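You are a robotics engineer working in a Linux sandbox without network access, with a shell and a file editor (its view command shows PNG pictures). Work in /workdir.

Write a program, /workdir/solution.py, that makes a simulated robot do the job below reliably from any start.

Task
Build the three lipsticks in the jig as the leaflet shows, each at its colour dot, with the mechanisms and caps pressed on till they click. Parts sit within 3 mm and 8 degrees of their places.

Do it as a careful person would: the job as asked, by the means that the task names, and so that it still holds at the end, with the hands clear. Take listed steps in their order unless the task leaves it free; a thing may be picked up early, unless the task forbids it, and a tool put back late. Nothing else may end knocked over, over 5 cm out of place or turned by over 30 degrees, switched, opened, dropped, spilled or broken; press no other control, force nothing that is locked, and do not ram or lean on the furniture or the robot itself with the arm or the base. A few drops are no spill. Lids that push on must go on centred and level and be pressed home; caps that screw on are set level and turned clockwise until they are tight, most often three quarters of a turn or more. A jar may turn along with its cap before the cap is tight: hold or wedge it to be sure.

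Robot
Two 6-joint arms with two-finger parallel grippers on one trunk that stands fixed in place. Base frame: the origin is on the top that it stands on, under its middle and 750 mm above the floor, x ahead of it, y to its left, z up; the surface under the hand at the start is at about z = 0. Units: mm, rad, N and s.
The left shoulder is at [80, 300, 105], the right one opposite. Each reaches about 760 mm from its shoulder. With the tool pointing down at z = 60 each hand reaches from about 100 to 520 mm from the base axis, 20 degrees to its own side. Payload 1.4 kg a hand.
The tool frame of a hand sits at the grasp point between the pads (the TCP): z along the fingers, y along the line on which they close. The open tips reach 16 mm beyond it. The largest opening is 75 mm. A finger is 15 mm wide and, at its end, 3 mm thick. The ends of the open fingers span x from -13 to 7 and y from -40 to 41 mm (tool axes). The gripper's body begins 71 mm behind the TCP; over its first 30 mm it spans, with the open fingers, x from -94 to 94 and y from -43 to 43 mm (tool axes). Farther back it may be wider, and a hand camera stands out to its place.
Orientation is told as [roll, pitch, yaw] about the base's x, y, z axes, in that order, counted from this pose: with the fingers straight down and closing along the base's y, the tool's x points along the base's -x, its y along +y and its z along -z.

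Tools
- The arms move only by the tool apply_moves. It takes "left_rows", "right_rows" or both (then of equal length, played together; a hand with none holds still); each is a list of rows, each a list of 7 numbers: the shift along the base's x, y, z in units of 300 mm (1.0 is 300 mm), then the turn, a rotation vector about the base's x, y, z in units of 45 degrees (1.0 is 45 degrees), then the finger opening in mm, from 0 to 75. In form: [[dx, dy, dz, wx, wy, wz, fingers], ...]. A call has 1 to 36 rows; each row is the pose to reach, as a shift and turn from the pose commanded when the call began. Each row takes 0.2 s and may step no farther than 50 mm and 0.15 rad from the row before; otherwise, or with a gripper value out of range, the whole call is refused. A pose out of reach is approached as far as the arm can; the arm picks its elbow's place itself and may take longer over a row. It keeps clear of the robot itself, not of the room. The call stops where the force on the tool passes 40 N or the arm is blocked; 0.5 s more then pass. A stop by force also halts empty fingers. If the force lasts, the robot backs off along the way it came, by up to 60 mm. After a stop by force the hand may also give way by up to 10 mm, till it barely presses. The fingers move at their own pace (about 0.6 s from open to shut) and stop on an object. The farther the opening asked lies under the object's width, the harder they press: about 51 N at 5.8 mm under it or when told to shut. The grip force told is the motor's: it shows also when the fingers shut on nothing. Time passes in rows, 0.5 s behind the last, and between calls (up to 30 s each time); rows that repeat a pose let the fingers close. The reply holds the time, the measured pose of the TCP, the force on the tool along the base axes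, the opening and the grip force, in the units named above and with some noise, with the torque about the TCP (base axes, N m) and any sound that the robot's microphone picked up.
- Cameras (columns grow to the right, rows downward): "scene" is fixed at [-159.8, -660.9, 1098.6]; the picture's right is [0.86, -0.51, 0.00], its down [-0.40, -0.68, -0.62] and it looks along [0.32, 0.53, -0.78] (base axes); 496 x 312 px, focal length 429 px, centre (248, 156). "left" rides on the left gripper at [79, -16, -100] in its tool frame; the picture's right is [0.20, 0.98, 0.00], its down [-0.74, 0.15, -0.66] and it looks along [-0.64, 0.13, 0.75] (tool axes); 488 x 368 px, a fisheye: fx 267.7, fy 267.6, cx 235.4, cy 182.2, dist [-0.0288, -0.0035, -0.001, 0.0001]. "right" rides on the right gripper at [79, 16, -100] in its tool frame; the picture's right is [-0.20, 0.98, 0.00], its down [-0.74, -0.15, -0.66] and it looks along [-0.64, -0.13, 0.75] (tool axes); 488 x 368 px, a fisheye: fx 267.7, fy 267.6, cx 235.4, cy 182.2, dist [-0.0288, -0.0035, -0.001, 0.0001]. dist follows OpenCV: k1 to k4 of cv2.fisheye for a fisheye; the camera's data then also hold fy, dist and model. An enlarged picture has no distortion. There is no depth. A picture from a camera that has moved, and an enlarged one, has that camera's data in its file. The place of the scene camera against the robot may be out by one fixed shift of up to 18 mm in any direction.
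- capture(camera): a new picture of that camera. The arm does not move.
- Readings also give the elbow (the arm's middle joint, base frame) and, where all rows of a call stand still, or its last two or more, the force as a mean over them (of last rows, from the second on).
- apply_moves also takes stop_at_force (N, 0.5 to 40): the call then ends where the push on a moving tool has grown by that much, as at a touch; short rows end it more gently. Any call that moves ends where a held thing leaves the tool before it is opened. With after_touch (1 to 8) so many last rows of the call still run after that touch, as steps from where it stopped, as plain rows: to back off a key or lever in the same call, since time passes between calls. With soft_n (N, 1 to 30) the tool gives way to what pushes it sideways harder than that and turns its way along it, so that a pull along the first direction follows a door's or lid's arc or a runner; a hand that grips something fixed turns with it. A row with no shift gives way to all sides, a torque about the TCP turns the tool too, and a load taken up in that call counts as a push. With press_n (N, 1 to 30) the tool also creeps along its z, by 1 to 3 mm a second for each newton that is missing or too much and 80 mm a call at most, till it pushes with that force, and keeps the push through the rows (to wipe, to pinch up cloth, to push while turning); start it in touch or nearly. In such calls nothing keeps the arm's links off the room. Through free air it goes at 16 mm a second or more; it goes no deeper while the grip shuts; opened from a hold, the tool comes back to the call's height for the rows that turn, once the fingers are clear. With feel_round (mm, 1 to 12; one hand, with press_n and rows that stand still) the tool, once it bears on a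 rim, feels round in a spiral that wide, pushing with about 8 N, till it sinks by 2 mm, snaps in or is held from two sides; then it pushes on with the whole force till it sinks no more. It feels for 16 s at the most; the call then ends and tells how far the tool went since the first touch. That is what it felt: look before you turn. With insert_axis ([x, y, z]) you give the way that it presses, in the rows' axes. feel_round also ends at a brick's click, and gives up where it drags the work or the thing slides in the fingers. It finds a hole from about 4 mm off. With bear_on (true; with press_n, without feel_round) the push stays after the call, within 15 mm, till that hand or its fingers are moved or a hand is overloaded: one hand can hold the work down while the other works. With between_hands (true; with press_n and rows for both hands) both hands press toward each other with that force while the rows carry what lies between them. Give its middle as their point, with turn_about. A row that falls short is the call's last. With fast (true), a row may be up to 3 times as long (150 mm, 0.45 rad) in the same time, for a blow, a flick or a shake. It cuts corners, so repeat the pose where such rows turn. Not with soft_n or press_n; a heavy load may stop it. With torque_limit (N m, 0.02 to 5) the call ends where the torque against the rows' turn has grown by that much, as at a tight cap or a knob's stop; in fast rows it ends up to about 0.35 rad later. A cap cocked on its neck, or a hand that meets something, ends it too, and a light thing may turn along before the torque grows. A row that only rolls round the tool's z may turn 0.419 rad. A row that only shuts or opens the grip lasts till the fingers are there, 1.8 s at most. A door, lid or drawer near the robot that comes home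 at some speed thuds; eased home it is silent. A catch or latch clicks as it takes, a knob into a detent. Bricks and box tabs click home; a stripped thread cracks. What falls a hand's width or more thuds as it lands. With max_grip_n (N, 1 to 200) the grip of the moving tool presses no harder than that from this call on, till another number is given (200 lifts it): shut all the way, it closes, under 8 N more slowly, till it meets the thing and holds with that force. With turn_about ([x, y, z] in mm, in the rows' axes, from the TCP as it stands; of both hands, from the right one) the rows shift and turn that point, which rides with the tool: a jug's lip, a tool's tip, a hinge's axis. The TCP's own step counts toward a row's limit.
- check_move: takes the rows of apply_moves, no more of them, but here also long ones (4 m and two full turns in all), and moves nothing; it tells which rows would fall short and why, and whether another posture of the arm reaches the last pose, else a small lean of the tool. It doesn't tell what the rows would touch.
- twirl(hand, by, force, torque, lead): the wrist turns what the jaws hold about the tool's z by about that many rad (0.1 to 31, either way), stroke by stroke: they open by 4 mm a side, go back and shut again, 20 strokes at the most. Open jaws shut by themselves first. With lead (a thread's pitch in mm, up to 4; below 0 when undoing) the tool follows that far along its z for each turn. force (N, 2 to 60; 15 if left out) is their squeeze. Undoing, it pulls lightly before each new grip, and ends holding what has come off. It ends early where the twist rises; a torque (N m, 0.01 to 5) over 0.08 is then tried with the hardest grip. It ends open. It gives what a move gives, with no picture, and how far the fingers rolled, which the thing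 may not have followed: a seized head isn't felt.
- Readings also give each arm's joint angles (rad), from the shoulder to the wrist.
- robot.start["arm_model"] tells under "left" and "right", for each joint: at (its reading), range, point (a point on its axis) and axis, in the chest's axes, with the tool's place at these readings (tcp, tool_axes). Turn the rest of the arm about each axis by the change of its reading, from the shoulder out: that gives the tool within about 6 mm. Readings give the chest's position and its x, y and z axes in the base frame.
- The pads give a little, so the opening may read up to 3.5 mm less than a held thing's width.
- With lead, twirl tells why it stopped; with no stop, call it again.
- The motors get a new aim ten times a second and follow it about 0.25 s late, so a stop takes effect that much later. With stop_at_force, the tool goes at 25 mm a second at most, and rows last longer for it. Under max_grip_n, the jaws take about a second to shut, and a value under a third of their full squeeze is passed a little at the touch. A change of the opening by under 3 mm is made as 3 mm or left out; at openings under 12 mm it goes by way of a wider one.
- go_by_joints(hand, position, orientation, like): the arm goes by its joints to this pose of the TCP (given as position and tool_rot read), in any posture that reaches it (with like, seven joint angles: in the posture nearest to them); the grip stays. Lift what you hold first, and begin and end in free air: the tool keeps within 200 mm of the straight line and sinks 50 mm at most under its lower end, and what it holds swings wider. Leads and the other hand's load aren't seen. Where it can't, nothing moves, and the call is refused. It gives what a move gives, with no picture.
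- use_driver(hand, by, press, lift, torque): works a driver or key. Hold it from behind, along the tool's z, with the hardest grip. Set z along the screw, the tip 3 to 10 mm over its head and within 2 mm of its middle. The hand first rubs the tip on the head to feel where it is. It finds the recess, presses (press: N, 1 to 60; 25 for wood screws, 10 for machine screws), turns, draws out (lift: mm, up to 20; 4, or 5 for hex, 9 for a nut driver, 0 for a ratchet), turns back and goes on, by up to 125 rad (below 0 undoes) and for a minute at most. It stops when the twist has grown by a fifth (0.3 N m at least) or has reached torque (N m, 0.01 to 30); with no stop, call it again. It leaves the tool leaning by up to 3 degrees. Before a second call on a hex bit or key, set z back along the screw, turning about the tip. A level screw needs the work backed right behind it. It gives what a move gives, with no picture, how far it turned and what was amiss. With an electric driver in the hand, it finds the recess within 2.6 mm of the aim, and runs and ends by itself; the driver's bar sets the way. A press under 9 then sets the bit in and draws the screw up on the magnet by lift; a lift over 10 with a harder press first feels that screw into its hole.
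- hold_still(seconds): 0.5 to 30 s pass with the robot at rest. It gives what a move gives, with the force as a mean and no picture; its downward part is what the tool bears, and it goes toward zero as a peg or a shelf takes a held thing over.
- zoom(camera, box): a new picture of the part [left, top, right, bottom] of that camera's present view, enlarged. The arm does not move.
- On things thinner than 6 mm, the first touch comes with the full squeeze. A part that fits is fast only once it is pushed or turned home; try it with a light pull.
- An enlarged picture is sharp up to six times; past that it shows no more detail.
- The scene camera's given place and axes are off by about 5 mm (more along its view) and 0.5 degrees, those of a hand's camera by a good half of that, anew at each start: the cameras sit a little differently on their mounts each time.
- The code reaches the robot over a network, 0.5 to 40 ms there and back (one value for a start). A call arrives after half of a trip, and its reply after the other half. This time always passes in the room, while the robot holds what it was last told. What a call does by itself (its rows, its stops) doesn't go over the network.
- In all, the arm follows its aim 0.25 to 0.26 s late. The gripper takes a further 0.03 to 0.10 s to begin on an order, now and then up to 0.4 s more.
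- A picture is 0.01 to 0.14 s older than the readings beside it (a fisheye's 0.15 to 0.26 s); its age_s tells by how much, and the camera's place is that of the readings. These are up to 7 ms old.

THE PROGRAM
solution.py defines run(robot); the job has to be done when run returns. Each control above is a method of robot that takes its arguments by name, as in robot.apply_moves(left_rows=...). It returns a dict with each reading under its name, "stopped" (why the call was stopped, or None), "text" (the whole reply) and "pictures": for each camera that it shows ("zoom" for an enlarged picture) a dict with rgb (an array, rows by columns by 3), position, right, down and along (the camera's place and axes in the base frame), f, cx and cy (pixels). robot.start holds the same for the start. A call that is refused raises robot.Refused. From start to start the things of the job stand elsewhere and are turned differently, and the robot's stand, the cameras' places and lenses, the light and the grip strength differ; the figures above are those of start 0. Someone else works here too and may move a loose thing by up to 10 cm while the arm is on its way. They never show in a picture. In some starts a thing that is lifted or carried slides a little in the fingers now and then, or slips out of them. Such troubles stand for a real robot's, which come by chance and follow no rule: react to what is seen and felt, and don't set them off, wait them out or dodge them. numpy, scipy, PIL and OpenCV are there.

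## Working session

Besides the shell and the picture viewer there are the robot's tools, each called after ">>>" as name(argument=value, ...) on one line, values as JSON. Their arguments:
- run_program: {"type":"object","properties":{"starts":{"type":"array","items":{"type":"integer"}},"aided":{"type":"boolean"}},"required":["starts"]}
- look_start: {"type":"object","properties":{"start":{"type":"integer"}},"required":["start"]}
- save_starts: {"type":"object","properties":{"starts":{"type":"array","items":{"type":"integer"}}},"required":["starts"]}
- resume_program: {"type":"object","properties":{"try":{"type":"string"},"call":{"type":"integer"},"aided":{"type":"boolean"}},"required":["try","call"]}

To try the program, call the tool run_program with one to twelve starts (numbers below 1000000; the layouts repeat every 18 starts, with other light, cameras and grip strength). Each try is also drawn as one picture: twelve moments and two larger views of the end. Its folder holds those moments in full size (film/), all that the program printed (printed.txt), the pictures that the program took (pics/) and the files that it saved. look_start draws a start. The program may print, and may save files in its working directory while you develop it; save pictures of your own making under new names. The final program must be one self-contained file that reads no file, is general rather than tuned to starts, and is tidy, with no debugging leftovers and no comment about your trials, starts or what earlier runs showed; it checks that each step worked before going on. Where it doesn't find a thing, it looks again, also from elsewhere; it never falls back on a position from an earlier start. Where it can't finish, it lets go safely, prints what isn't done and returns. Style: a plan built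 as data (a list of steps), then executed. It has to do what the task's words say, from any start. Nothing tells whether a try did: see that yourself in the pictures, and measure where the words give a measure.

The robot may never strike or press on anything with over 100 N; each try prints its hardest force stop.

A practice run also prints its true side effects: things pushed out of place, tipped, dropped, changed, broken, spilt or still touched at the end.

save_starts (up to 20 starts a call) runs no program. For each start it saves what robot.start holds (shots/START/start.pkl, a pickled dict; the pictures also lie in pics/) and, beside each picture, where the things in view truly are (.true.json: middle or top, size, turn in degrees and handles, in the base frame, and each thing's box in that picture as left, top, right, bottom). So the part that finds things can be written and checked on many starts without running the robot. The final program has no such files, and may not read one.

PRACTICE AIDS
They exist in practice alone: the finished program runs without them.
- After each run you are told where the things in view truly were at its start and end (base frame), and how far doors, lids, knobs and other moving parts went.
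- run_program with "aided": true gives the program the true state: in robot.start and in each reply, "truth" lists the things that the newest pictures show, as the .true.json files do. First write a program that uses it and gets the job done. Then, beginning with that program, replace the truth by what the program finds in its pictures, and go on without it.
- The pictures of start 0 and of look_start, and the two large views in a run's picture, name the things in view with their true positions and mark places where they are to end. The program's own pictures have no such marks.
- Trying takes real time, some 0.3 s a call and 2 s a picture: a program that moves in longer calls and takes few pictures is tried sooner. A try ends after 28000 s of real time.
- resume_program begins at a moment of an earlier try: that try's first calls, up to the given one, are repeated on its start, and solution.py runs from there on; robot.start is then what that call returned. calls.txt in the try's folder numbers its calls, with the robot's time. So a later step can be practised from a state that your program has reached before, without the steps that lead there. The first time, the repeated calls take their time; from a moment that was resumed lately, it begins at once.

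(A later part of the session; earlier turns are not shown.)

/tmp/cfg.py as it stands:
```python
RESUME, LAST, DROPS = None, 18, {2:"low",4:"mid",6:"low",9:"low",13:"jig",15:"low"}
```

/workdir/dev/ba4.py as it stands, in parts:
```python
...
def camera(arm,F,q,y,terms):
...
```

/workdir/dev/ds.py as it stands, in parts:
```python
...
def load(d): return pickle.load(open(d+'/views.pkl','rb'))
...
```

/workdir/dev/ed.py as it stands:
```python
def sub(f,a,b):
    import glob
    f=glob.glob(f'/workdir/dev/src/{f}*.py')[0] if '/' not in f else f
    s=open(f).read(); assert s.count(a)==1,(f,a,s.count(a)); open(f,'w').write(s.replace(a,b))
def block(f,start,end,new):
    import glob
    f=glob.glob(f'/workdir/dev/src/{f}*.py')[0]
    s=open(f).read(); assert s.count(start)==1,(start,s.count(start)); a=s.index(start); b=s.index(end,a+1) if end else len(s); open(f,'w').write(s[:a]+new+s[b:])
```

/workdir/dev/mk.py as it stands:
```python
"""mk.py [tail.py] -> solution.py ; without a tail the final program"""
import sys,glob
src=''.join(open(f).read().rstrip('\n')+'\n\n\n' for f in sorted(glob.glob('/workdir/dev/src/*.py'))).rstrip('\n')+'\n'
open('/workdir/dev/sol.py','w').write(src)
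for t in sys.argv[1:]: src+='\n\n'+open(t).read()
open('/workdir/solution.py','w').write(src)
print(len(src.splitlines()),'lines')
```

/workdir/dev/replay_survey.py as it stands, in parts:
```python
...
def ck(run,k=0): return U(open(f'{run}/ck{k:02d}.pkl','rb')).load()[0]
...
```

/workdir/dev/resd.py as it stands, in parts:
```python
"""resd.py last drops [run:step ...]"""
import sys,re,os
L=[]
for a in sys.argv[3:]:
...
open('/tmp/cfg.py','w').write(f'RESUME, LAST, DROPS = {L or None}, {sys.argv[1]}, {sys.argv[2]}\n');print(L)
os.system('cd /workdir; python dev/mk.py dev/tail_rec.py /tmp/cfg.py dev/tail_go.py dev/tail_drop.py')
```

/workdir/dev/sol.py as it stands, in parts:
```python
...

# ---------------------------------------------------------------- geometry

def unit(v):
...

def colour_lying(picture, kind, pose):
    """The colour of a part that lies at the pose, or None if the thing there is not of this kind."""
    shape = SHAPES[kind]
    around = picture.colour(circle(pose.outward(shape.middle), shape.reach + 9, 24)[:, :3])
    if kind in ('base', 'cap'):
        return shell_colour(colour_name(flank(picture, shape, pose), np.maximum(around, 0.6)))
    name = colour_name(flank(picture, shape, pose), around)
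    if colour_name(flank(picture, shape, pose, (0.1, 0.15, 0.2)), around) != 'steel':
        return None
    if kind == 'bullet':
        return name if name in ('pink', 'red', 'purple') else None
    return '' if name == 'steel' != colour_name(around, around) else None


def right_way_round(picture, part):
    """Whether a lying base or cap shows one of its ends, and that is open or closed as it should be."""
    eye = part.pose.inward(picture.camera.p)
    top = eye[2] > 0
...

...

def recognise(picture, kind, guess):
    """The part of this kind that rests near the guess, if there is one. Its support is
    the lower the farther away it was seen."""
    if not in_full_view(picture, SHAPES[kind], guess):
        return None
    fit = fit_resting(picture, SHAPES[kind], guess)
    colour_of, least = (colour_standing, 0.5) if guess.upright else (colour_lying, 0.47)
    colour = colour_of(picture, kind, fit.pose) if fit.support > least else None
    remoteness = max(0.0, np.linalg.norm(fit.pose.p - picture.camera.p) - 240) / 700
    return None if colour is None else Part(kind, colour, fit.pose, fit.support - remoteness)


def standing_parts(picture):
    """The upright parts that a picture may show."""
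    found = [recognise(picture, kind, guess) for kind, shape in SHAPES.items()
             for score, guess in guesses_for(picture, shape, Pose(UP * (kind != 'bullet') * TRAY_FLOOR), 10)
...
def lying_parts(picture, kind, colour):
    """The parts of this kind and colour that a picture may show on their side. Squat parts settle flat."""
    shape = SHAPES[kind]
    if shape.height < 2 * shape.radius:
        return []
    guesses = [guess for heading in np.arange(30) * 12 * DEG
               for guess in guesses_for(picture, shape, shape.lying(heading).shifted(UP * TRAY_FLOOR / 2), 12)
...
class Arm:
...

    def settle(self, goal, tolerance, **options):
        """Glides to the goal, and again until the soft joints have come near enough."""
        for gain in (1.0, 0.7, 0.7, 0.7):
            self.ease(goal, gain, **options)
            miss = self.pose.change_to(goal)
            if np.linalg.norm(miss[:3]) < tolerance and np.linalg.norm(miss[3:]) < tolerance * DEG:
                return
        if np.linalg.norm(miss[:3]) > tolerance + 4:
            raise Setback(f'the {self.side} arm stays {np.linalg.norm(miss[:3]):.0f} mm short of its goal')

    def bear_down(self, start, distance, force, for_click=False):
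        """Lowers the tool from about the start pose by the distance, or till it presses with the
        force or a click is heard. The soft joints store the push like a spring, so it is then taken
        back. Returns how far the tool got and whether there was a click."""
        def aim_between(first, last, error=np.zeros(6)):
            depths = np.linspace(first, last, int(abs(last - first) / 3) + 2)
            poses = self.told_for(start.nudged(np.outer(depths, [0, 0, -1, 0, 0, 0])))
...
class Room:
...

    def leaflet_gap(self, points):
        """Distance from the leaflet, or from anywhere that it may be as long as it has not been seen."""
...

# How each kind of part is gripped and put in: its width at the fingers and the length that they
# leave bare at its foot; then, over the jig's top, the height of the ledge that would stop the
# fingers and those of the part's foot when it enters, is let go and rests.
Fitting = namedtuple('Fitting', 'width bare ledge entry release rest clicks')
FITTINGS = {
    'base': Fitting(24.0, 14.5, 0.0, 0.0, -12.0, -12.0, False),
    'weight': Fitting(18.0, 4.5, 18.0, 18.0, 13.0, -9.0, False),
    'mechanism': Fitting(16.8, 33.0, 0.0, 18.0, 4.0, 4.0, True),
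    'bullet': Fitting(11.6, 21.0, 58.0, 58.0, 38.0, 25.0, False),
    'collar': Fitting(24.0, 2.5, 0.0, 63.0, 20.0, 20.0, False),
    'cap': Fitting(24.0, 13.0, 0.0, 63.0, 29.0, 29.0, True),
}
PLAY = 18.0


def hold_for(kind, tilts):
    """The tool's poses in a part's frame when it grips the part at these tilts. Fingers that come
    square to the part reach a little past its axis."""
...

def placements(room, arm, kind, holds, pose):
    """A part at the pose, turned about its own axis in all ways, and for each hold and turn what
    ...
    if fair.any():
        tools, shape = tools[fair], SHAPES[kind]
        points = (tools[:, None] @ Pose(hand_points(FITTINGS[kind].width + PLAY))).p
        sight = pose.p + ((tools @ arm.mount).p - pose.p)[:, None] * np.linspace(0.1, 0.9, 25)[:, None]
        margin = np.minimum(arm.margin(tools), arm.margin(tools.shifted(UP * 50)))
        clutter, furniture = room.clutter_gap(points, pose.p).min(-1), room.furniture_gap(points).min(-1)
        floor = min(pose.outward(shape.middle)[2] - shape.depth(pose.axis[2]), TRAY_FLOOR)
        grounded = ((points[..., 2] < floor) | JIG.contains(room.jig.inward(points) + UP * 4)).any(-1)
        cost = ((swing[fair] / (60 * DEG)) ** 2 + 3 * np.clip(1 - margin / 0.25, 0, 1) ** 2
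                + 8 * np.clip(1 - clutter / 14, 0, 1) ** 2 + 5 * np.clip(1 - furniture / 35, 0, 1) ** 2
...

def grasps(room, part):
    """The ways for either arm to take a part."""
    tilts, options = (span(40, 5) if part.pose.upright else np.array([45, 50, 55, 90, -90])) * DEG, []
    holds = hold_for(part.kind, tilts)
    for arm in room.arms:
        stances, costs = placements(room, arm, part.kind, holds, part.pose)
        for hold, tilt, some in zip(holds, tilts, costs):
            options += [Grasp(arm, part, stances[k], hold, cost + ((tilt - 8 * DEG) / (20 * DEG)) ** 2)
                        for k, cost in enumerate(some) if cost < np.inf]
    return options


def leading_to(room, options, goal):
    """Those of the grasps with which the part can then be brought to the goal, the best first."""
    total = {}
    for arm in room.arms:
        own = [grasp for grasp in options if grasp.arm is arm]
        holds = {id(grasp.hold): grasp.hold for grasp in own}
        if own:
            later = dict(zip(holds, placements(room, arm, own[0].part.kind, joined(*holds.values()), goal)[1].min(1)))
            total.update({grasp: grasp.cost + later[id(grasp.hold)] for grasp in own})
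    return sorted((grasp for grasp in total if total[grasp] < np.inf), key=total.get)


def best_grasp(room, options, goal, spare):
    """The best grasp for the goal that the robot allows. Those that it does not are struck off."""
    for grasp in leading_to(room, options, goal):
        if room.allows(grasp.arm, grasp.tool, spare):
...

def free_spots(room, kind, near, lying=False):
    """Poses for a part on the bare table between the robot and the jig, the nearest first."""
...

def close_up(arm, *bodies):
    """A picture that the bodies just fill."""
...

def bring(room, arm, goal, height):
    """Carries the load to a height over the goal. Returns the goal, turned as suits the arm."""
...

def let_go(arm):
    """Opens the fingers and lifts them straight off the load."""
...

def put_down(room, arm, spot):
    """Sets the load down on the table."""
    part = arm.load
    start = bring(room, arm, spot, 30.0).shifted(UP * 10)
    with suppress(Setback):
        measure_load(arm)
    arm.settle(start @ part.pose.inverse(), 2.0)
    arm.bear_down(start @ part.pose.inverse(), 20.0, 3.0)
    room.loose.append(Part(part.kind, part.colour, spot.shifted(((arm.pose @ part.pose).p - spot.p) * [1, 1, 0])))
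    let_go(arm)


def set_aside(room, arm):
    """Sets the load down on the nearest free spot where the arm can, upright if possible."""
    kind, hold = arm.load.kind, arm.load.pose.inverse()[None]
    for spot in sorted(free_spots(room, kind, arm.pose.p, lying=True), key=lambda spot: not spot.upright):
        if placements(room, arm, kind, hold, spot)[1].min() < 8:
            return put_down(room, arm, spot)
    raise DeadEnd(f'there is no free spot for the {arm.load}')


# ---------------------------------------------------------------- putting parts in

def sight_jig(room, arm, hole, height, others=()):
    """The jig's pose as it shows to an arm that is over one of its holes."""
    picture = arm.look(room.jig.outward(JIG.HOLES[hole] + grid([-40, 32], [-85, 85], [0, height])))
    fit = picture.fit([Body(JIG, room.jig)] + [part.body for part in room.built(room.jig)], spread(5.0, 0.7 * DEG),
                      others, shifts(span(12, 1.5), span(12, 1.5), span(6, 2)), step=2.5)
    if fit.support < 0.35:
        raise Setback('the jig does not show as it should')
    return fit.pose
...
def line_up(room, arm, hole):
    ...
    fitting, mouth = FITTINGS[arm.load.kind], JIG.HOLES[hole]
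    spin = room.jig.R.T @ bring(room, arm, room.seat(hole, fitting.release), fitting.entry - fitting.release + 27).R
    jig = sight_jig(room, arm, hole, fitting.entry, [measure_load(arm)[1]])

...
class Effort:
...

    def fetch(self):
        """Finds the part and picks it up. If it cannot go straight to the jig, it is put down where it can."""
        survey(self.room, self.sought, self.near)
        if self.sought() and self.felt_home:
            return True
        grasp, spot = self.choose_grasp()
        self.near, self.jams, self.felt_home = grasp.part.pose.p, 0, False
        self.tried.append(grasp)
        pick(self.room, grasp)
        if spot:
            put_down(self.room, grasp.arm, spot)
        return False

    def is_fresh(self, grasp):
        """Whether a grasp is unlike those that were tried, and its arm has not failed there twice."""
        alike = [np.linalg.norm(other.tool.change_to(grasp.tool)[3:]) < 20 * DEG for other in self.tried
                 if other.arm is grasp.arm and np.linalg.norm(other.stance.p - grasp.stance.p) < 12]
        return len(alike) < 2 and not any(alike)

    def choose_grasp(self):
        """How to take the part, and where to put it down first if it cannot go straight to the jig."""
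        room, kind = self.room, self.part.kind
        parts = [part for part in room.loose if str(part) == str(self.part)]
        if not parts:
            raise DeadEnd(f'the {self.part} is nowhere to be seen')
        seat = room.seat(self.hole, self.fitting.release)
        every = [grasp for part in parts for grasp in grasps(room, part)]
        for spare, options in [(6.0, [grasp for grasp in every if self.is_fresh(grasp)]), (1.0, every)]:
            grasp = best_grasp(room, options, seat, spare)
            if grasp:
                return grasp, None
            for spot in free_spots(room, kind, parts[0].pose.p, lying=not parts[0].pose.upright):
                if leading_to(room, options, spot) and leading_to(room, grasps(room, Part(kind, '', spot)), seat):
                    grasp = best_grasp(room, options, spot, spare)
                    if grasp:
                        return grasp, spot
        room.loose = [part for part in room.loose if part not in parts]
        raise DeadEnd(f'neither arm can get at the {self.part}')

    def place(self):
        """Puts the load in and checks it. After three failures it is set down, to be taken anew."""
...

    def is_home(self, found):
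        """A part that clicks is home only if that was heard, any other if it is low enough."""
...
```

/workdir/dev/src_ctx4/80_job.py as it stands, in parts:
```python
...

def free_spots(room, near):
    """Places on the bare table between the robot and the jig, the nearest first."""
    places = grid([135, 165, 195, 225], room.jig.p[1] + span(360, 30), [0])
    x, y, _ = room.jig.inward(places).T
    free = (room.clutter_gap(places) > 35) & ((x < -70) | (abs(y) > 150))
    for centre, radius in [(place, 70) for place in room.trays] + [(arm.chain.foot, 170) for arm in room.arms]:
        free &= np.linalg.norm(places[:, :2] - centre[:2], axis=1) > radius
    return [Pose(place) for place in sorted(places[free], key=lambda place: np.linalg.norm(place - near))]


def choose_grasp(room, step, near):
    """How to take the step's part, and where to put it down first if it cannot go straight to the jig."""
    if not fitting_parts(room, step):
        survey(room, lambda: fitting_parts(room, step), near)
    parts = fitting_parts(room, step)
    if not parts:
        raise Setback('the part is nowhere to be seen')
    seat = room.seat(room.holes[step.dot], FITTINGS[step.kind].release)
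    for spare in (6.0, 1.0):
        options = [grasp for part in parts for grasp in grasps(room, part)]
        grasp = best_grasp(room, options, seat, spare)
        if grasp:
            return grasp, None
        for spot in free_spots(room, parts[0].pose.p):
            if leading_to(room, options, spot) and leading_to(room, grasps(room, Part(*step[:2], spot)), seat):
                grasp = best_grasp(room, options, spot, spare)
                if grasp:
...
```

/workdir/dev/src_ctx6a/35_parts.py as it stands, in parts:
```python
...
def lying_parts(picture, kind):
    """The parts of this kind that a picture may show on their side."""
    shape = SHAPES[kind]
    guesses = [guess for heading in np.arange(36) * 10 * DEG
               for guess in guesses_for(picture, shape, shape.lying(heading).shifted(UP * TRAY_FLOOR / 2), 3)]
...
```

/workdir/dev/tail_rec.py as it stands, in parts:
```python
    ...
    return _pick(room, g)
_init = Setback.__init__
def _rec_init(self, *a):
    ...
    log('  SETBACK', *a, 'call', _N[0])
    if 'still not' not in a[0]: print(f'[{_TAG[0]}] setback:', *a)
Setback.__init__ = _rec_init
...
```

View /tmp/m.png

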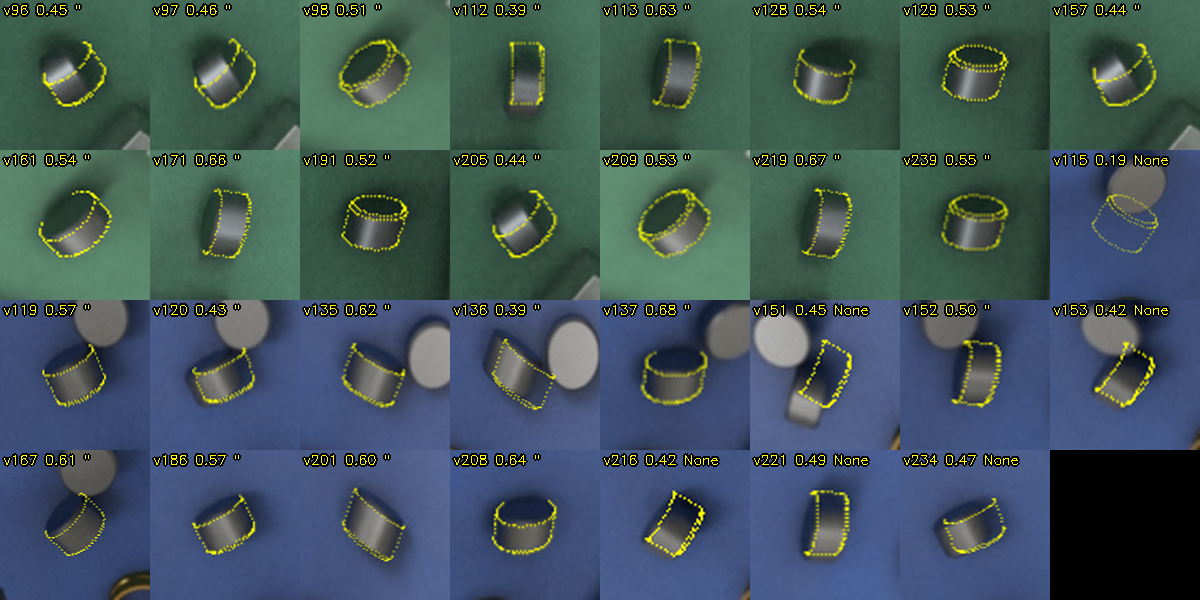

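```bash
cd /workdir/dev && export OMP_NUM_THREADS=1 OPENBLAS_NUM_THREADS=1 && python - <<'E'
from ed import *
# --- recognition
block('35','def colour_lying','def right_way_round','''def colour_lying(picture, kind, pose):
    """The colour of a part that lies at the pose, or None if the thing there is not of this kind."""
    shape = SHAPES[kind]
    ring = circle(pose.outward(shape.middle), shape.reach + 9, 24)[:, :3]
    around, side = picture.colour(ring), flank(picture, shape, pose)
    if kind in ('base', 'cap'):
        return shell_colour(colour_name(side, np.maximum(around, 0.6)))
    name, foot = colour_name(side, around), colour_name(flank(picture, shape, pose, (0.1, 0.15, 0.2)), around)
    if kind == 'bullet':
        return name if foot == 'steel' and name in ('pink', 'red', 'purple') else None
    if name == foot == ('gold' if kind == 'collar' else 'steel'):
        alike = sum(colour_name(picture.colour(sector), around) == name for sector in np.split(ring, 6))
        return '' if alike < 2 else None
    return None


''')
block('35','def recognise','def standing_parts','''def recognise(picture, kind, guess):
    """The part of this kind that rests near the guess, if there is one. Its support is lower if it was
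    seen from afar or lying, and for a base or cap from straight above, where the two look alike."""
    if not in_full_view(picture, SHAPES[kind], guess):
        return None
    fit = fit_resting(picture, SHAPES[kind], guess)
    colour_of = colour_standing if guess.upright else colour_lying
    colour = colour_of(picture, kind, fit.pose) if fit.support > 0.5 else None
    sight = picture.camera.p - fit.pose.p
    doubt = (max(0.0, np.linalg.norm(sight) - 240) / 700 + 0.1 * (not guess.upright)
             + 0.2 * (guess.upright and kind in ('base', 'cap') and unit(sight)[2] > np.cos(18 * DEG)))
    return None if colour is None else Part(kind, colour, fit.pose, fit.support - doubt)


''')
sub('35',''' on their side. Squat parts settle flat."""
    shape = SHAPES[kind]
    if shape.height < 2 * shape.radius:
        return []
''',''' on their side."""
    shape = SHAPES[kind]
''')
# --- settle
block('40','    def settle','    def bear_down','''    def settle(self, goal, tolerance, **options):
        """Glides to the goal, and again until the soft joints have come near enough. It backs off
        if something is in the way."""
        start, resting = self.pose, self.reading('wrist_force')
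        for gain in (1.0, 0.7, 0.7, 0.7):
            self.ease(goal, gain, **options)
            distance, angle = np.linalg.norm(self.pose.change_to(goal).reshape(2, 3), axis=1)
            if distance < tolerance and angle < tolerance * DEG:
                return
            if gain < 1 and distance > tolerance + 4 and np.linalg.norm(self.reading('wrist_force') - resting) > 8:
                self.glide(start)
                break
        if distance > tolerance + 4:
            raise Setback(f'the {self.side} arm stays {distance:.0f} mm short of its goal')

''')
# --- room
sub('50','''    def leaflet_gap(self, points):''','''    def is_bare(self, points, spare=0.0):
        """Whether the table under the points is clear of the trays, the jig and all behind it."""
        x, y, _ = np.moveaxis(self.jig.inward(points), -1, 0)
        bare = (x < -40 - spare) | ((x < 30) & (abs(y) > 120 + spare))
        for place in self.trays:
            bare &= np.linalg.norm(points[..., :2] - place[:2], axis=-1) > 50 + spare
        return bare

    def leaflet_gap(self, points):''')
# --- handling
block('70','# How each kind of part','def hold_for','''# How each kind of part is gripped and put in: its width at the fingers and the length that they
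# leave bare at its foot; then, over the jig's top, the height of the ledge that would stop the
# fingers and those of the part's foot when it enters, is let go and rests; and the lean from which
# it rights itself on the table.
Fitting = namedtuple('Fitting', 'width bare ledge entry release rest lean clicks')
FITTINGS = {
    'base': Fitting(24.0, 14.5, 0.0, 0.0, -12.0, -12.0, 15 * DEG, False),
    'weight': Fitting(18.0, 4.5, 18.0, 18.0, 13.0, -9.0, 30 * DEG, False),
    'mechanism': Fitting(16.8, 33.0, 0.0, 18.0, 4.0, 4.0, 0.0, True),
    'bullet': Fitting(11.6, 21.0, 58.0, 58.0, 38.0, 25.0, 0.0, False),
    'collar': Fitting(24.0, 2.5, 0.0, 63.0, 20.0, 20.0, 35 * DEG, False),
    'cap': Fitting(24.0, 13.0, 0.0, 63.0, 29.0, 29.0, 10 * DEG, True),
}
PLAY, STEEPEST, LOW_THINGS = 18.0, 44 * DEG, 16.0


''')
sub('70','''def placements(''','''def tilt_of(holds):
    return np.arctan2(holds.axis[..., 0], -holds.axis[..., 2])


def relaxed(kind, holds, goal):
    """The holds as they serve at the goal. A part that was taken up lying is stood on the table with
    a lean, so that the hand need not lie so flat."""
    leans = FITTINGS[kind].lean * (tilt_of(holds) > STEEPEST) * goal.upright
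    spins, edge = turn(np.multiply.outer(leans, [0, 1, 0])), np.array([SHAPES[kind].radius, 0, 0])
    return Pose(edge - spins @ edge, spins) @ holds


def placements(''')
sub('70','''        tools, shape = tools[fair], SHAPES[kind]
        points = (tools[:, None] @ Pose(hand_points(FITTINGS[kind].width + PLAY))).p
''','''        tools, hand = tools[fair], hand_points(FITTINGS[kind].width + PLAY)
        points = (tools[:, None] @ Pose(hand)).p
''')
sub('70','''        floor = min(pose.outward(shape.middle)[2] - shape.depth(pose.axis[2]), TRAY_FLOOR)
        grounded = ((points[..., 2] < floor) | JIG.contains(room.jig.inward(points) + UP * 4)).any(-1)
''','''        too_low = (points[..., 2] < np.where(room.is_bare(points), 2.0, LOW_THINGS)) & (hand[:, 2] < -20)
        grounded = (too_low | JIG.contains(room.jig.inward(points) + UP * 4)).any(-1)
''')
block('70','def grasps(','def best_grasp','''def grasps(room, part):
    """The ways for either arm to take a part."""
    tilts = (span(40, 5) if part.pose.upright else np.array([48, 52, 56, 62, 70, 90, -90])) * DEG
    slants = tilts - 8 * DEG if part.pose.upright else 90 * DEG - abs(tilts)
    holds, options = hold_for(part.kind, tilts), []
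    for arm in room.arms:
        stances, costs = placements(room, arm, part.kind, holds, part.pose)
        for hold, slant, some in zip(holds, slants, costs):
            options += [Grasp(arm, part, stances[k], hold, cost + (slant / (20 * DEG)) ** 2)
                        for k, cost in enumerate(some) if cost < np.inf]
    return options


def leading_to(room, options, goal):
    """Those of the grasps with which the part can then be brought to the goal, the best first."""
    total = {}
    for arm in room.arms:
        own = [grasp for grasp in options if grasp.arm is arm]
        if own:
            kind, holds = own[0].part.kind, {id(grasp.hold): grasp.hold for grasp in own}
            costs = placements(room, arm, kind, relaxed(kind, joined(*holds.values()), goal), goal)[1]
            later = dict(zip(holds, costs.min(1)))
            total.update({grasp: grasp.cost + later[id(grasp.hold)] for grasp in own})
    return sorted((grasp for grasp in total if total[grasp] < np.inf), key=total.get)


''')
block('70','def free_spots','def close_up','''def free_spots(room, near):
    """Upright poses on the bare table between the robot and the jig, the nearest first."""
    places = grid([135, 165, 195, 225], room.jig.p[1] + span(360, 30), [0])
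    free = (room.clutter_gap(places) > 35) & room.is_bare(places, 25.0)
    for arm in room.arms:
        free &= arm.chain.polar(places)[0] > 170
    return [Pose(place) for place in sorted(places[free], key=lambda place: np.linalg.norm(place - near))]


def stages(room, part, seat):
    """Where the part may go next on its way to the seat, the most direct way first: to the seat, upright
    onto the table, or laid on the table so that it can be stood up from there."""
    def passable(pose, goal):
        return leading_to(room, grasps(room, Part(part.kind, part.colour, pose)), goal)

    if part.pose.upright:
        yield seat
    spots = free_spots(room, part.pose.p)
    yield from (spot for spot in spots if passable(spot, seat))
    for spot in [] if part.pose.upright else spots:
        laid = [part.shape.lying(heading).shifted(spot.p) for heading in np.arange(12) * 30 * DEG]
        fair = [bool(passable(pose, spot)) for pose in laid]
        yield from (pose for k, pose in enumerate(laid) if fair[k - 1] and fair[k] and fair[(k + 1) % 12])


''')
block('70','def bring(','def let_go','''def bring(room, arm, hold, goal, height):
    """Carries the load to a height over the goal. Returns the goal, turned as suits the arm."""
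    stances, (costs,) = placements(room, arm, arm.load.kind, hold[None], goal)
    for k in np.argsort(costs):
        if costs[k] < np.inf and room.allows(arm, stances[k] @ hold):
            arm.travel(stances[k].shifted(UP * height) @ hold)
            return stances[k]
    raise Setback(f'the {arm.load} sits in the fingers so that it cannot be put in its place')


''')
block('70','def put_down','# ------------------------------------------','''def put_down(room, arm, spot):
    """Sets the load down on the table, and looks how it has come to rest."""
    part = arm.load
    hold = relaxed(part.kind, part.pose.inverse(), spot)
    start = bring(room, arm, hold, spot.shifted(UP * 4), 26.0).shifted(UP * 6) @ hold
    arm.settle(start, 2.0)
    arm.bear_down(start, 20.0, 2.5)
    let_go(arm)
    room.update(arm.look(spot.p + grid([-50, 50], [-65, 65], [-10, 50])),
                [] if spot.upright else [(part.kind, part.colour)])


def set_aside(room, arm):
    """Sets the load down on a free spot: upright if the arm can, or else just as it is held."""
    spots = free_spots(room, arm.pose.p)
    for spot in spots:
        hold = relaxed(arm.load.kind, arm.load.pose.inverse(), spot)
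        if placements(room, arm, arm.load.kind, hold[None], spot.shifted(UP * 4))[1].min() < 8:
            return put_down(room, arm, spot)
    for spot in spots:
        radius, bearing = arm.chain.polar(spot.p)
        start = arm.station(bearing, radius, 70.0, 10 * DEG)
        if radius < arm.OUTER and room.allows(arm, start):
            arm.travel(start)
            arm.bear_down(start, 60.0, 2.5)
            return let_go(arm)
    raise DeadEnd(f'there is no free spot for the {arm.load}')


''')
sub('70','''    spin = room.jig.R.T @ bring(room, arm, room.seat(hole, fitting.release), fitting.entry - fitting.release + 27).R
''','''    seat = room.seat(hole, fitting.release)
    spin = room.jig.R.T @ bring(room, arm, arm.load.pose.inverse(), seat, fitting.entry - fitting.release + 27).R
''')
# --- job
block('80','    def fetch','    def is_home','''    def fetch(self):
        """Finds the part and picks it up. If it cannot go straight to the jig, it is put down where it can."""
        survey(self.room, self.sought, self.near)
        if self.sought() and self.felt_home:
            return True
        seat = self.room.seat(self.hole, self.fitting.release)
        grasp, goal = self.choose_grasp(seat)
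        self.near, self.jams, self.felt_home = grasp.part.pose.p, 0, False
        self.tried.append(grasp)
        pick(self.room, grasp)
        if goal is not seat:
            self.near = goal.p
            put_down(self.room, grasp.arm, goal)
        return False

    def is_fresh(self, grasp):
        """Whether a grasp is unlike those that were tried, and its arm has not failed there twice."""
        alike = [np.linalg.norm(other.tool.change_to(grasp.tool)[3:]) < 20 * DEG for other in self.tried
                 if other.arm is grasp.arm and np.linalg.norm(other.stance.p - grasp.stance.p) < 12]
        return len(alike) < 2 and not any(alike)

    def choose_grasp(self, seat):
        """How to take the part, and where to take it."""
        room = self.room
        parts = [part for part in room.loose if str(part) == str(self.part)]
        if not parts:
            raise DeadEnd(f'the {self.part} is nowhere to be seen')
        for upright in (True, False):
            every = [grasp for part in parts if part.pose.upright == upright for grasp in grasps(room, part)]
            for spare, options in [(6.0, [grasp for grasp in every if self.is_fresh(grasp)]), (1.0, every)]:
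                for goal in stages(room, every[0].part, seat) if options else []:
                    grasp = best_grasp(room, options, goal, spare)
                    if grasp:
                        return grasp, goal
        room.loose = [part for part in room.loose if part not in parts]
        raise DeadEnd(f'neither arm can get at the {self.part}')

    def place(self):
        """Puts the load in and checks it. After three failures, or if it is held too flat for that,
        it is set down to be taken anew."""
        arm = self.room.carrier()
        self.jams += 1
        if self.jams > 3 or abs(tilt_of(arm.load.pose.inverse())) > STEEPEST:
            set_aside(self.room, arm)
            self.near = arm.pose.p
            return False
        jig = insert(self.room, arm, self.hole)
        self.released = self.felt_home = True
        let_go(arm)
        return self.is_home(find_on_stack(self.room, arm, self.hole, jig, self.part))

''')
E
python mk.py; cat > plan2.py <<'E'
from replay_survey import *
import time
run='/workdir/runs/035_start111';room=ck(run,0)
for a in room.arms: a.reply=None
sol.Room.allows=lambda *a,**k: True
rng=np.random.default_rng(0)
for kind in ['base','weight','mechanism','bullet','cap']:
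    old=next(p for p in room.loose if p.kind==kind); room.loose.remove(old)
    for trial in range(3):
        part=Part(kind,old.colour,SHAPES[kind].lying(rng.uniform(0,6.28)).shifted(old.pose.p*[1,1,1]))
        seat=room.seat(1,FITTINGS[kind].release);chain=[];t=time.time()
        for n in range(4):
            every=grasps(room,part);g=None
            for goal in stages(room,part,seat) if every else []:
                g=best_grasp(room,every,goal,0)
                if g: break
            if not g: chain.append('FAIL n=%d'%len(every));break
            chain.append(f'{g.arm.side[0]} hold {np.degrees(tilt_of(g.hold)):.0f} -> {"seat" if goal is seat else goal.p.round()} {"up" if goal.upright else "lying"}')
            if goal is seat: break
            part=Part(kind,old.colour,goal)
        print(kind,old.pose.p.round(),chain,'%.0f s'%(time.time()-t),flush=True)
    room.loose.append(old)
E
timeout 560 python plan2.py
```

```text
1707 lines
base [256. 392.   1.] ['l hold -90 -> [202. 427.  12.] lying', 'l hold 62 -> [195. 440.   0.] up', 'l hold 5 -> seat up'] 20 s
base [256. 392.   1.] ['l hold 90 -> [180. 440.  12.] lying', 'l hold 62 -> [165. 440.   0.] up', 'l hold 5 -> seat up'] 19 s
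base [256. 392.   1.] ['l hold 90 -> [180. 440.  12.] lying', 'l hold 62 -> [165. 440.   0.] up', 'l hold 5 -> seat up'] 20 s
weight [ 275. -141.    1.] ['r hold 70 -> [ 195. -130.    0.] up', 'r hold 10 -> seat up'] 1 s
weight [ 275. -141.    1.] ['r hold 70 -> [ 195. -130.    0.] up', 'r hold 10 -> seat up'] 1 s
weight [ 275. -141.    1.] ['r hold 70 -> [ 195. -130.    0.] up', 'r hold 10 -> seat up'] 1 s
mechanism [ 393. -255.    4.] ['r hold -90 -> [ 188. -174.   13.] lying', 'r hold 52 -> [ 195. -160.    0.] up', 'r hold 15 -> seat up'] 21 s
mechanism [ 393. -255.    4.] ['r hold -90 -> [ 188. -174.   13.] lying', 'r hold 52 -> [ 195. -160.    0.] up', 'r hold 15 -> seat up'] 21 s
mechanism [ 393. -255.    4.] ['r hold -90 -> [ 188. -174.   13.] lying', 'r hold 52 -> [ 195. -160.    0.] up', 'r hold 15 -> seat up'] 21 s
bullet [343. -40.  -4.] ['r hold 90 -> [ 212. -140.    6.] lying', 'r hold 48 -> [ 195. -130.    0.] up', 'l hold 10 -> seat up'] 21 s
bullet [343. -40.  -4.] ['r hold -90 -> [ 212. -140.    6.] lying', 'r hold 48 -> [ 195. -130.    0.] up', 'l hold 10 -> seat up'] 21 s
bullet [343. -40.  -4.] ['r hold 90 -> [ 212. -140.    6.] lying', 'r hold 48 -> [ 195. -130.    0.] up', 'l hold 10 -> seat up'] 20 s
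cap [362. 334.   1.] ['l hold 90 -> [225. 250.  12.] lying', 'l hold 56 -> [225. 230.   0.] up', 'l hold 10 -> seat up'] 20 s
cap [362. 334.   1.] ['l hold 90 -> [225. 250.  12.] lying', 'l hold 56 -> [225. 230.   0.] up', 'l hold 10 -> seat up'] 19 s
cap [362. 334.   1.] ['l hold 90 -> [225. 250.  12.] lying', 'l hold 56 -> [225. 230.   0.] up', 'l hold 10 -> seat up'] 19 s
```

```bash
cd /workdir/dev && python - <<'E'
s=open('tail_rec.py').read()
s=s.replace("if 'still not' not in a[0]: print(f'[{_TAG[0]}] setback:', *a)","if 'still not' not in a[0] and 'between the fingers' not in a[0] and (_TAG[0], a[0]) not in _SAID: _SAID.add((_TAG[0], a[0])); print(f'[{_TAG[0]}]', *a)")
s=s.replace("_init = Setback.__init__","_SAID = set()")
open('tail_rec.py','w').write(s)
E
python resd.py 18 '{2:"low",4:"mid",6:"mid",9:"low",10:"mid",13:"push",15:"low",16:"mid"}'
```

```text
1853 lines
[]
```

>>> run_program(starts=[110,111,114], aided=true)

```text
start 110: the program ran to its end; ended at 6104 s after 1793 calls; force stops 0; side effects: none; picture: runs/036_start110/film.png
truly, at the start (base frame, mm): red lipstick base middle [197.0, 145.0, 19.0], turned -78.0 degrees; steel weight middle [253.0, -254.0, 10.0], turned -81.0 degrees; pink dummy bullet middle [419.0, -45.0, 20.0], turned 131.0 degrees; gold collar middle [256.0, 157.0, 9.0], turned -78.0 degrees; black lipstick base middle [209.0, 90.0, 19.0], turned -78.0 degrees; steel weight middle [261.0, -309.0, 10.0], turned -81.0 degrees; gold collar middle [312.0, -245.0, 9.0], turned -81.0 degrees; teal lipstick base middle [186.0, 200.0, 19.0], turned -78.0 degrees; steel weight middle [269.0, -364.0, 10.0], turned -81.0 degrees; purple dummy bullet middle [334.0, -102.0, 20.0], turned 76.0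 degrees; gold collar middle [329.0, -355.0, 9.0], turned -81.0 degrees; silver mechanism middle [371.0, -236.0, 31.0], turned -81.0 degrees; red lipstick cap middle [326.0, 115.0, 24.0], turned -78.0 degrees; silver mechanism middle [380.0, -291.0, 31.0], turned -81.0 degrees; black lipstick cap middle [303.0, 224.0, 24.0], turned -78.0 degrees; silver mechanism middle [388.0, -346.0, 31.0], turned -81.0 degrees
truly, at the end (base frame, mm): pink dummy bullet middle [419.0, -45.0, 20.0], turned 131.0 degrees; gold collar middle [256.0, 157.0, 9.0], turned -78.0 degrees; silver mechanism middle [371.0, -236.0, 31.0], turned -81.0 degrees; red lipstick cap middle [297.0, 125.0, 24.0], turned -79.0 degrees; silver mechanism middle [380.0, -291.0, 31.0], turned -81.0 degrees; black lipstick cap middle [303.0, 224.0, 24.0], turned -78.0 degrees; silver mechanism middle [388.0, -346.0, 31.0], turned -81.0 degrees; teal lipstick cap middle [315.0, 169.0, 24.0], turned -78.0 degrees; blue nest middle [260.0, -496.0, 21.0], turned -90.0 degrees; yellow die spring middle [384.0, -494.0, 39.0], turned -90.0 degrees; brass thumb nut middle [322.0, -494.0, 17.0], turned -90.0 degrees; blue parts tray middle [320.0, -300.0, 6.0], turned -81.0 degrees; yellow die spring middle [384.0, -552.0, 39.0], turned -90.0 degrees; brass thumb nut middle [322.0, -552.0, 17.0], turned -90.0 degrees
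dropped teal base low
[3 weight] the weight does not go home
[3 weight] the weight is not under the fingers
[3 weight] neither arm can get at the weight
GAVE UP neither arm can get at the weight
[4 weight] neither arm can get at the weight
GAVE UP neither arm can get at the weight
[5 weight] neither arm can get at the weight
GAVE UP neither arm can get at the weight

start 111: the program ran to its end; ended at 2217 s after 896 calls; force stops 0; side effects: none; picture: runs/036_start111/film.png
truly, at the start (base frame, mm): red lipstick base middle [254.0, 389.0, 19.0], turned -119.0 degrees; steel weight middle [273.0, -141.0, 10.0], turned -91.0 degrees; pink dummy bullet middle [344.0, 104.0, 20.0], turned -123.0 degrees; gold collar middle [307.0, 361.0, 9.0], turned -119.0 degrees; black lipstick base middle [227.0, 340.0, 19.0], turned -119.0 degrees; steel weight middle [272.0, -196.0, 10.0], turned -91.0 degrees; red dummy bullet middle [340.0, -42.0, 20.0], turned 135.0 degrees; gold collar middle [333.0, -141.0, 9.0], turned -91.0 degrees; teal lipstick base middle [281.0, 439.0, 19.0], turned -119.0 degrees; steel weight middle [271.0, -252.0, 10.0], turned -91.0 degrees; purple dummy bullet middle [296.0, -39.0, 20.0], turned 135.0 degrees; gold collar middle [331.0, -253.0, 9.0], turned -91.0 degrees; silver mechanism middle [393.0, -142.0, 31.0], turned -91.0 degrees; red lipstick cap middle [332.0, 283.0, 24.0], turned -119.0 degrees; silver mechanism middle [392.0, -198.0, 31.0], turned -91.0 degrees; black lipstick cap middle [386.0, 381.0, 24.0], turned -119.0 degrees
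truly, at the end (base frame, mm): red lipstick base middle [279.0, 146.0, 23.0], turned -156.0 degrees; pink dummy bullet middle [318.0, 66.0, 6.0], turned 18.0 degrees; gold collar middle [307.0, 361.0, 9.0], turned -119.0 degrees; black lipstick base middle [279.0, 80.0, 23.0], turned -150.0 degrees; red dummy bullet middle [199.0, 132.0, 6.0], turned -61.0 degrees; gold collar middle [330.0, -145.0, 9.0], turned -90.0 degrees; teal lipstick base middle [279.0, 14.0, 23.0], turned 149.0 degrees; purple dummy bullet middle [328.0, -50.0, 6.0], turned -14.0 degrees; gold collar middle [330.0, -257.0, 9.0], turned -90.0 degrees; red lipstick cap middle [332.0, 283.0, 24.0], turned -119.0 degrees; black lipstick cap middle [386.0, 381.0, 24.0], turned -119.0 degrees; silver mechanism middle [292.0, -76.0, 11.0], turned 141.0 degrees; teal lipstick cap middle [359.0, 332.0, 24.0], turned -119.0 degrees; blue nest middle [260.0, -346.0, 21.0], turned -90.0 degrees; red nest middle [260.0, -458.0, 21.0], turned -90.0 degrees; yellow die spring middle [384.0, -402.0, 39.0], turned -90.0 degrees
[0 base] the red base is not where it was seen
dropped teal base low
dropped weight mid
dropped mechanism mid
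[8 mechanism] the mechanism is not under the fingers
[8 mechanism] the right arm stays 13 mm short of its goal
GAVE UP the mechanism is not under the fingers
dropped pink bullet low
[9 bullet] neither arm can get at the pink bullet
GAVE UP neither arm can get at the pink bullet
[10 bullet] the red bullet is not where it was seen
dropped red bullet mid
[10 bullet] the left arm stays 15 mm short of its goal
[10 bullet] the left arm stays 14 mm short of its goal
[10 bullet] the left arm stays 13 mm short of its goal
GAVE UP the left arm stays 14 mm short of its goal

start 114: the program ran to its end; ended at 2720 s after 952 calls; force stops 0; side effects: none; picture: runs/036_start114/film.png
truly, at the start (base frame, mm): red lipstick base middle [209.0, 190.0, 19.0], turned -95.0 degrees; steel weight middle [289.0, -261.0, 10.0], turned -98.0 degrees; pink dummy bullet middle [333.0, -190.0, 20.0], turned -163.0 degrees; gold collar middle [268.0, 184.0, 9.0], turned -95.0 degrees; black lipstick base middle [203.0, 134.0, 19.0], turned -95.0 degrees; steel weight middle [282.0, -317.0, 10.0], turned -98.0 degrees; gold collar middle [349.0, -269.0, 9.0], turned -98.0 degrees; teal lipstick base middle [214.0, 246.0, 19.0], turned -95.0 degrees; steel weight middle [275.0, -372.0, 10.0], turned -98.0 degrees; purple dummy bullet middle [410.0, 86.0, 20.0], turned 167.0 degrees; gold collar middle [334.0, -380.0, 9.0], turned -98.0 degrees; silver mechanism middle [408.0, -277.0, 31.0], turned -98.0 degrees; red lipstick cap middle [323.0, 123.0, 24.0], turned -95.0 degrees; silver mechanism middle [401.0, -332.0, 31.0], turned -98.0 degrees; black lipstick cap middle [333.0, 235.0, 24.0], turned -95.0 degrees; silver mechanism middle [394.0, -388.0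, 31.0], turned -98.0 degrees
truly, at the end (base frame, mm): pink dummy bullet middle [193.0, -160.0, 6.0], turned -142.0 degrees; gold collar middle [268.0, 184.0, 9.0], turned -95.0 degrees; black lipstick base middle [279.0, -70.0, 23.0], turned -111.0 degrees; steel weight middle [353.0, -219.0, 9.0], turned 167.0 degrees; red dummy bullet middle [161.0, -163.0, 6.0], turned 60.0 degrees; gold collar middle [349.0, -269.0, 9.0], turned -98.0 degrees; teal lipstick base middle [279.0, -136.0, 23.0], turned -176.0 degrees; purple dummy bullet middle [410.0, 86.0, 20.0], turned 167.0 degrees; gold collar middle [334.0, -380.0, 9.0], turned -98.0 degrees; silver mechanism middle [279.0, -70.0, 51.0], turned -50.0 degrees; red lipstick cap middle [323.0, 123.0, 24.0], turned -95.0 degrees; silver mechanism middle [452.0, -80.0, 11.0], turned -147.0 degrees; black lipstick cap middle [333.0, 235.0, 24.0], turned -95.0 degrees; silver mechanism middle [279.0, -3.0, 51.0], turned -37.0 degrees; teal lipstick cap middle [328.0, 179.0, 24.0], turned -95.0 degrees; blue nest middle [260.0, -496.0, 21.0], turned -90.0 degrees
dropped teal base low
dropped weight mid
[5 weight] neither arm can get at the weight
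[5 weight] the weight is not where it was seen
GAVE UP neither arm can get at the weight
dropped mechanism mid
[6 mechanism] the mechanism does not go home
dropped pink bullet low
[9 bullet] the pink bullet is not under the fingers
[9 bullet] neither arm can get at the pink bullet
GAVE UP neither arm can get at the pink bullet
dropped red bullet mid
[10 bullet] the red bullet is not where it was seen
[10 bullet] the red bullet sits in the fingers so that it cannot be put in its place
[10 bullet] neither arm can get at the red bullet
GAVE UP neither arm can get at the red bullet
```

```bash
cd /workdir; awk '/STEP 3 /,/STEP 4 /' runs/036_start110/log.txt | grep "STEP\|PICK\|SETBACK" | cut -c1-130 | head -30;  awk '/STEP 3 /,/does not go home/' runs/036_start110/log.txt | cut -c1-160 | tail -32
```

```text
STEP 3 Step(kind='weight', colour='', dot='red') at call 210
  PICK weight [ 271. -365.    2.] right tilt 10 swing -3 cost 0.1 call 214
  SETBACK the weight is still not in its place call 225
  SETBACK the weight is still not in its place call 243
  SETBACK the weight is still not in its place call 249
  PICK weight [ 262. -308.    3.] right tilt 5 swing 13 cost 0.1 call 346
  SETBACK the weight is still not in its place call 358
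  SETBACK the weight is still not in its place call 374
  SETBACK the weight is still not in its place call 380
  PICK weight [ 254. -255.    2.] right tilt 5 swing -13 cost 0.1 call 518
  SETBACK the weight is still not in its place call 528
  SETBACK the weight does not go home call 554
  SETBACK the weight does not go home call 574
  SETBACK the weight does not go home call 615
  SETBACK the weight is still not in its place call 629
  PICK weight [195. -12.   1.] right tilt 10 swing -5 cost 0.3 call 631
  SETBACK the weight is still not in its place call 644
  SETBACK the weight does not go home call 671
  SETBACK the weight does not go home call 706
  SETBACK the weight does not go home call 725
  SETBACK the weight is still not in its place call 738
  PICK weight [195.  -9.  -1.] right tilt 10 swing 15 cost 0.3 call 740
  SETBACK the weight is still not in its place call 750
  SETBACK the weight does not go home call 769
  SETBACK the weight does not go home call 789
  SETBACK the weight is still not in its place call 811
  SETBACK the weight is still not in its place call 817
  PICK weight [358.  95.  12.] left tilt 90 swing 7 cost 2.9 call 950
  SETBACK the weight is not under the fingers call 957
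  SETBACK neither arm can get at the weight call 1095
  #536 r x2 ask [ 0.06 -0.05 -8.51] got [ 0.39  0.73 -7.97] F [1.5 2.7 0.3] w 16.1   
    v166 measure_load weight sup 0.78 n 73 px/mm 9.6 moved [ 0.27 -0.16 -0.19] [-0.41 -0.17  0.  ] sd [0.1  0.08 0.14]
    v166 measure_load weight sup 0.76 n 74 px/mm 9.6 moved [ 0.26 -0.16 -0.2 ] [-0.39 -0.12  0.  ] sd [0.1  0.09 0.14]
    v166 fit_stack base sup 0.84 n 141 px/mm 7.9 moved [-0.23 -0.57 -1.37] [-0.09 -0.07  0.  ] sd [0.07 0.07 0.13]
  #538 r x2 ask [-0.38 -0.86 -5.73] got [-0.04 -0.34 -5.09] F [0.  0.4 0.2] w 16.1   
    v167 measure_load weight sup 0.80 n 73 px/mm 9.9 moved [ 0.21 -0.17  0.08] [-0.1  -0.28  0.  ] sd [0.09 0.08 0.13]
    v167 measure_load weight sup 0.80 n 73 px/mm 9.9 moved [ 0.21 -0.17  0.08] [-0.1  -0.28  0.  ] sd [0.09 0.08 0.13]
    v167 fit_stack base sup 0.80 n 129 px/mm 8.4 moved [0.45 0.19 1.16] [-0.06 -0.07  0.  ] sd [0.07 0.07 0.16]
  #540 r x2 ask [-0.09 -0.53 -3.05] got [-0.35 -1.44 -4.87] F [-1.5 -0.8 -1.4] w 16.1   
    v168 measure_load weight sup 0.81 n 73 px/mm 10.8 moved [ 0.07 -0.26  0.27] [-0.2  -0.19  0.  ] sd [0.1  0.08 0.14]
    v168 measure_load weight sup 0.81 n 73 px/mm 10.8 moved [ 0.07 -0.26  0.27] [-0.2  -0.19  0.  ] sd [0.1  0.08 0.14]
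    v168 fit_stack base sup 0.85 n 92 px/mm 9.3 moved [ 0.62 -0.96  0.43] [-0.05 -0.06  0.  ] sd [0.09 0.09 0.19]
  #542 r x2 ask [ 0.25 -0.14 20.52] got [-2.28 -0.55 16.32] F [ 0.3 -0.8 -1.3] w 16.1   
  #543 r x2 ask [ 3.22  0.33 -0.9 ] got [2.27 1.69 1.64] F [ 0.9  0.2 -0.3] w 16.1   
  #544 r x2 ask [ 0.48 -0.78 -8.51] got [ 0.57 -0.15 -5.67] F [ 0.6 -0.1 -0.6] w 16.1   
    v169 measure_load weight sup 0.75 n 73 px/mm 9.4 moved [ 0.27 -0.04 -0.26] [-0.13 -0.04  0.  ] sd [0.1  0.08 0.14]
    v169 measure_load weight sup 0.76 n 74 px/mm 9.4 moved [ 0.27 -0.04 -0.26] [-0.1  -0.01  0.  ] sd [0.1  0.08 0.14]
    v169 fit_stack base sup 0.80 n 148 px/mm 7.7 moved [ 0.57  0.28 -0.27] [-0.02  0.    0.  ] sd [0.07 0.07 0.13]
  #546 r x2 ask [ 0.41 -0.59 -5.56] got [ 0.55 -0.45 -4.47] F [-0.7  0.5  0.9] w 16.1   
    v170 measure_load weight sup 0.81 n 73 px/mm 9.8 moved [ 0.21 -0.18 -0.05] [-0.22 -0.14 -0.  ] sd [0.1  0.08 0.13]
    v170 measure_load weight sup 0.81 n 74 px/mm 9.8 moved [ 0.2  -0.18 -0.04] [-0.19 -0.13 -0.  ] sd [0.1  0.08 0.14]
    v170 fit_stack base sup 0.84 n 130 px/mm 8.2 moved [ 0.28 -0.12 -0.38] [0. 0. 0.] sd [0.07 0.07 0.14]
  #548 r x2 ask [ 0.24 -0.43 -5.85] got [ 0.48 -1.34 -5.8 ] F [ 0.4 -0.4 -0.4] w 16.1   
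    v171 measure_load weight sup 0.83 n 73 px/mm 10.5 moved [ 0.14 -0.24  0.08] [-0.18 -0.05  0.  ] sd [0.09 0.08 0.13]
    v171 measure_load weight sup 0.83 n 74 px/mm 10.5 moved [ 0.16 -0.18  0.02] [-0.04  0.02  0.  ] sd [0.09 0.08 0.13]
    v171 fit_stack base sup 0.84 n 105 px/mm 9.0 moved [-0.34  0.01  0.38] [-0.01 -0.03  0.  ] sd [0.08 0.08 0.18]
  #550 r x4 ask [ 0.38  0.26 -7.97] got [ 0.54  1.19 -3.1 ] F [0.8 0.  2.7] w 16.1   
  #551 r x3 ask [-0.06  0.03 -4.86] got [-0.1   0.38 -1.08] F [1.2 1.1 6.8] w 16.1   
  #552 r x3 ask [-0.06  0.03 -5.19] got [ 0.1   0.29 -0.39] F [1.  1.4 9.9] w 16.1   
  #553 r x5 ask [ 0.13 -0.07 10.94] got [-0.72  0.01  1.1 ] F [1.5 1.4 1.5] w 16.1   
  #554 r x3 ask [ 0.76 -1.73  9.53] got [ 0.81 -2.04  3.03] F [-1.8 -1.  -0.3] w 16.1   
  SETBACK the weight does not go home call 554
```

```bash
cd /workdir && awk '/STEP 3 /,/call 380/' runs/036_start110/log.txt | grep -B1 "find_on_stack" | cut -c1-160; cd dev; python show.py 036_start110 $(awk '/STEP 3 /,/call 380/' ../runs/036_start110/log.txt | grep "find_on_stack" | awk '{print substr($1,2)}')
```

```text
    v77 fit_stack base sup 0.79 n 206 px/mm 8.9 moved [ 0.71 -0.35  0.77] [ 0.05 -0.06  0.  ] sd [0.08 0.07 0.13]
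    v77 find_on_stack weight sup 0.36 n 41 px/mm 9.1 moved [-0.55  0.35  1.47] [-0.09  0.11 -0.  ] sd [0.34 0.28 0.69]
--
    v79 fit_stack base sup 0.85 n 208 px/mm 9.2 moved [-0.1  -0.19  0.54] [-0.09 -0.13  0.  ] sd [0.07 0.07 0.13]
    v79 find_on_stack weight sup 0.34 n 44 px/mm 9.3 moved [ 0.52 -1.    0.46] [ 0.09  0.13 -0.  ] sd [0.33 0.28 0.81]
--
    v115 fit_stack base sup 0.89 n 203 px/mm 9.2 moved [ 1.25 -0.9  -0.22] [ 0.02 -0.   -0.  ] sd [0.07 0.07 0.12]
    v115 find_on_stack weight sup 0.83 n 104 px/mm 10.0 moved [ 0.11 -0.71 17.5 ] [-1.17 -1.49 -0.02] sd [0.11 0.1  0.2 ]
--
    v117 fit_stack base sup 0.88 n 208 px/mm 9.2 moved [ 0.15 -0.21  0.32] [-0.09 -0.09  0.  ] sd [0.07 0.07 0.13]
    v117 find_on_stack weight sup 0.85 n 103 px/mm 10.0 moved [ 0.09 -0.76 17.56] [-1.21 -1.49  0.01] sd [0.11 0.1  0.21]
```

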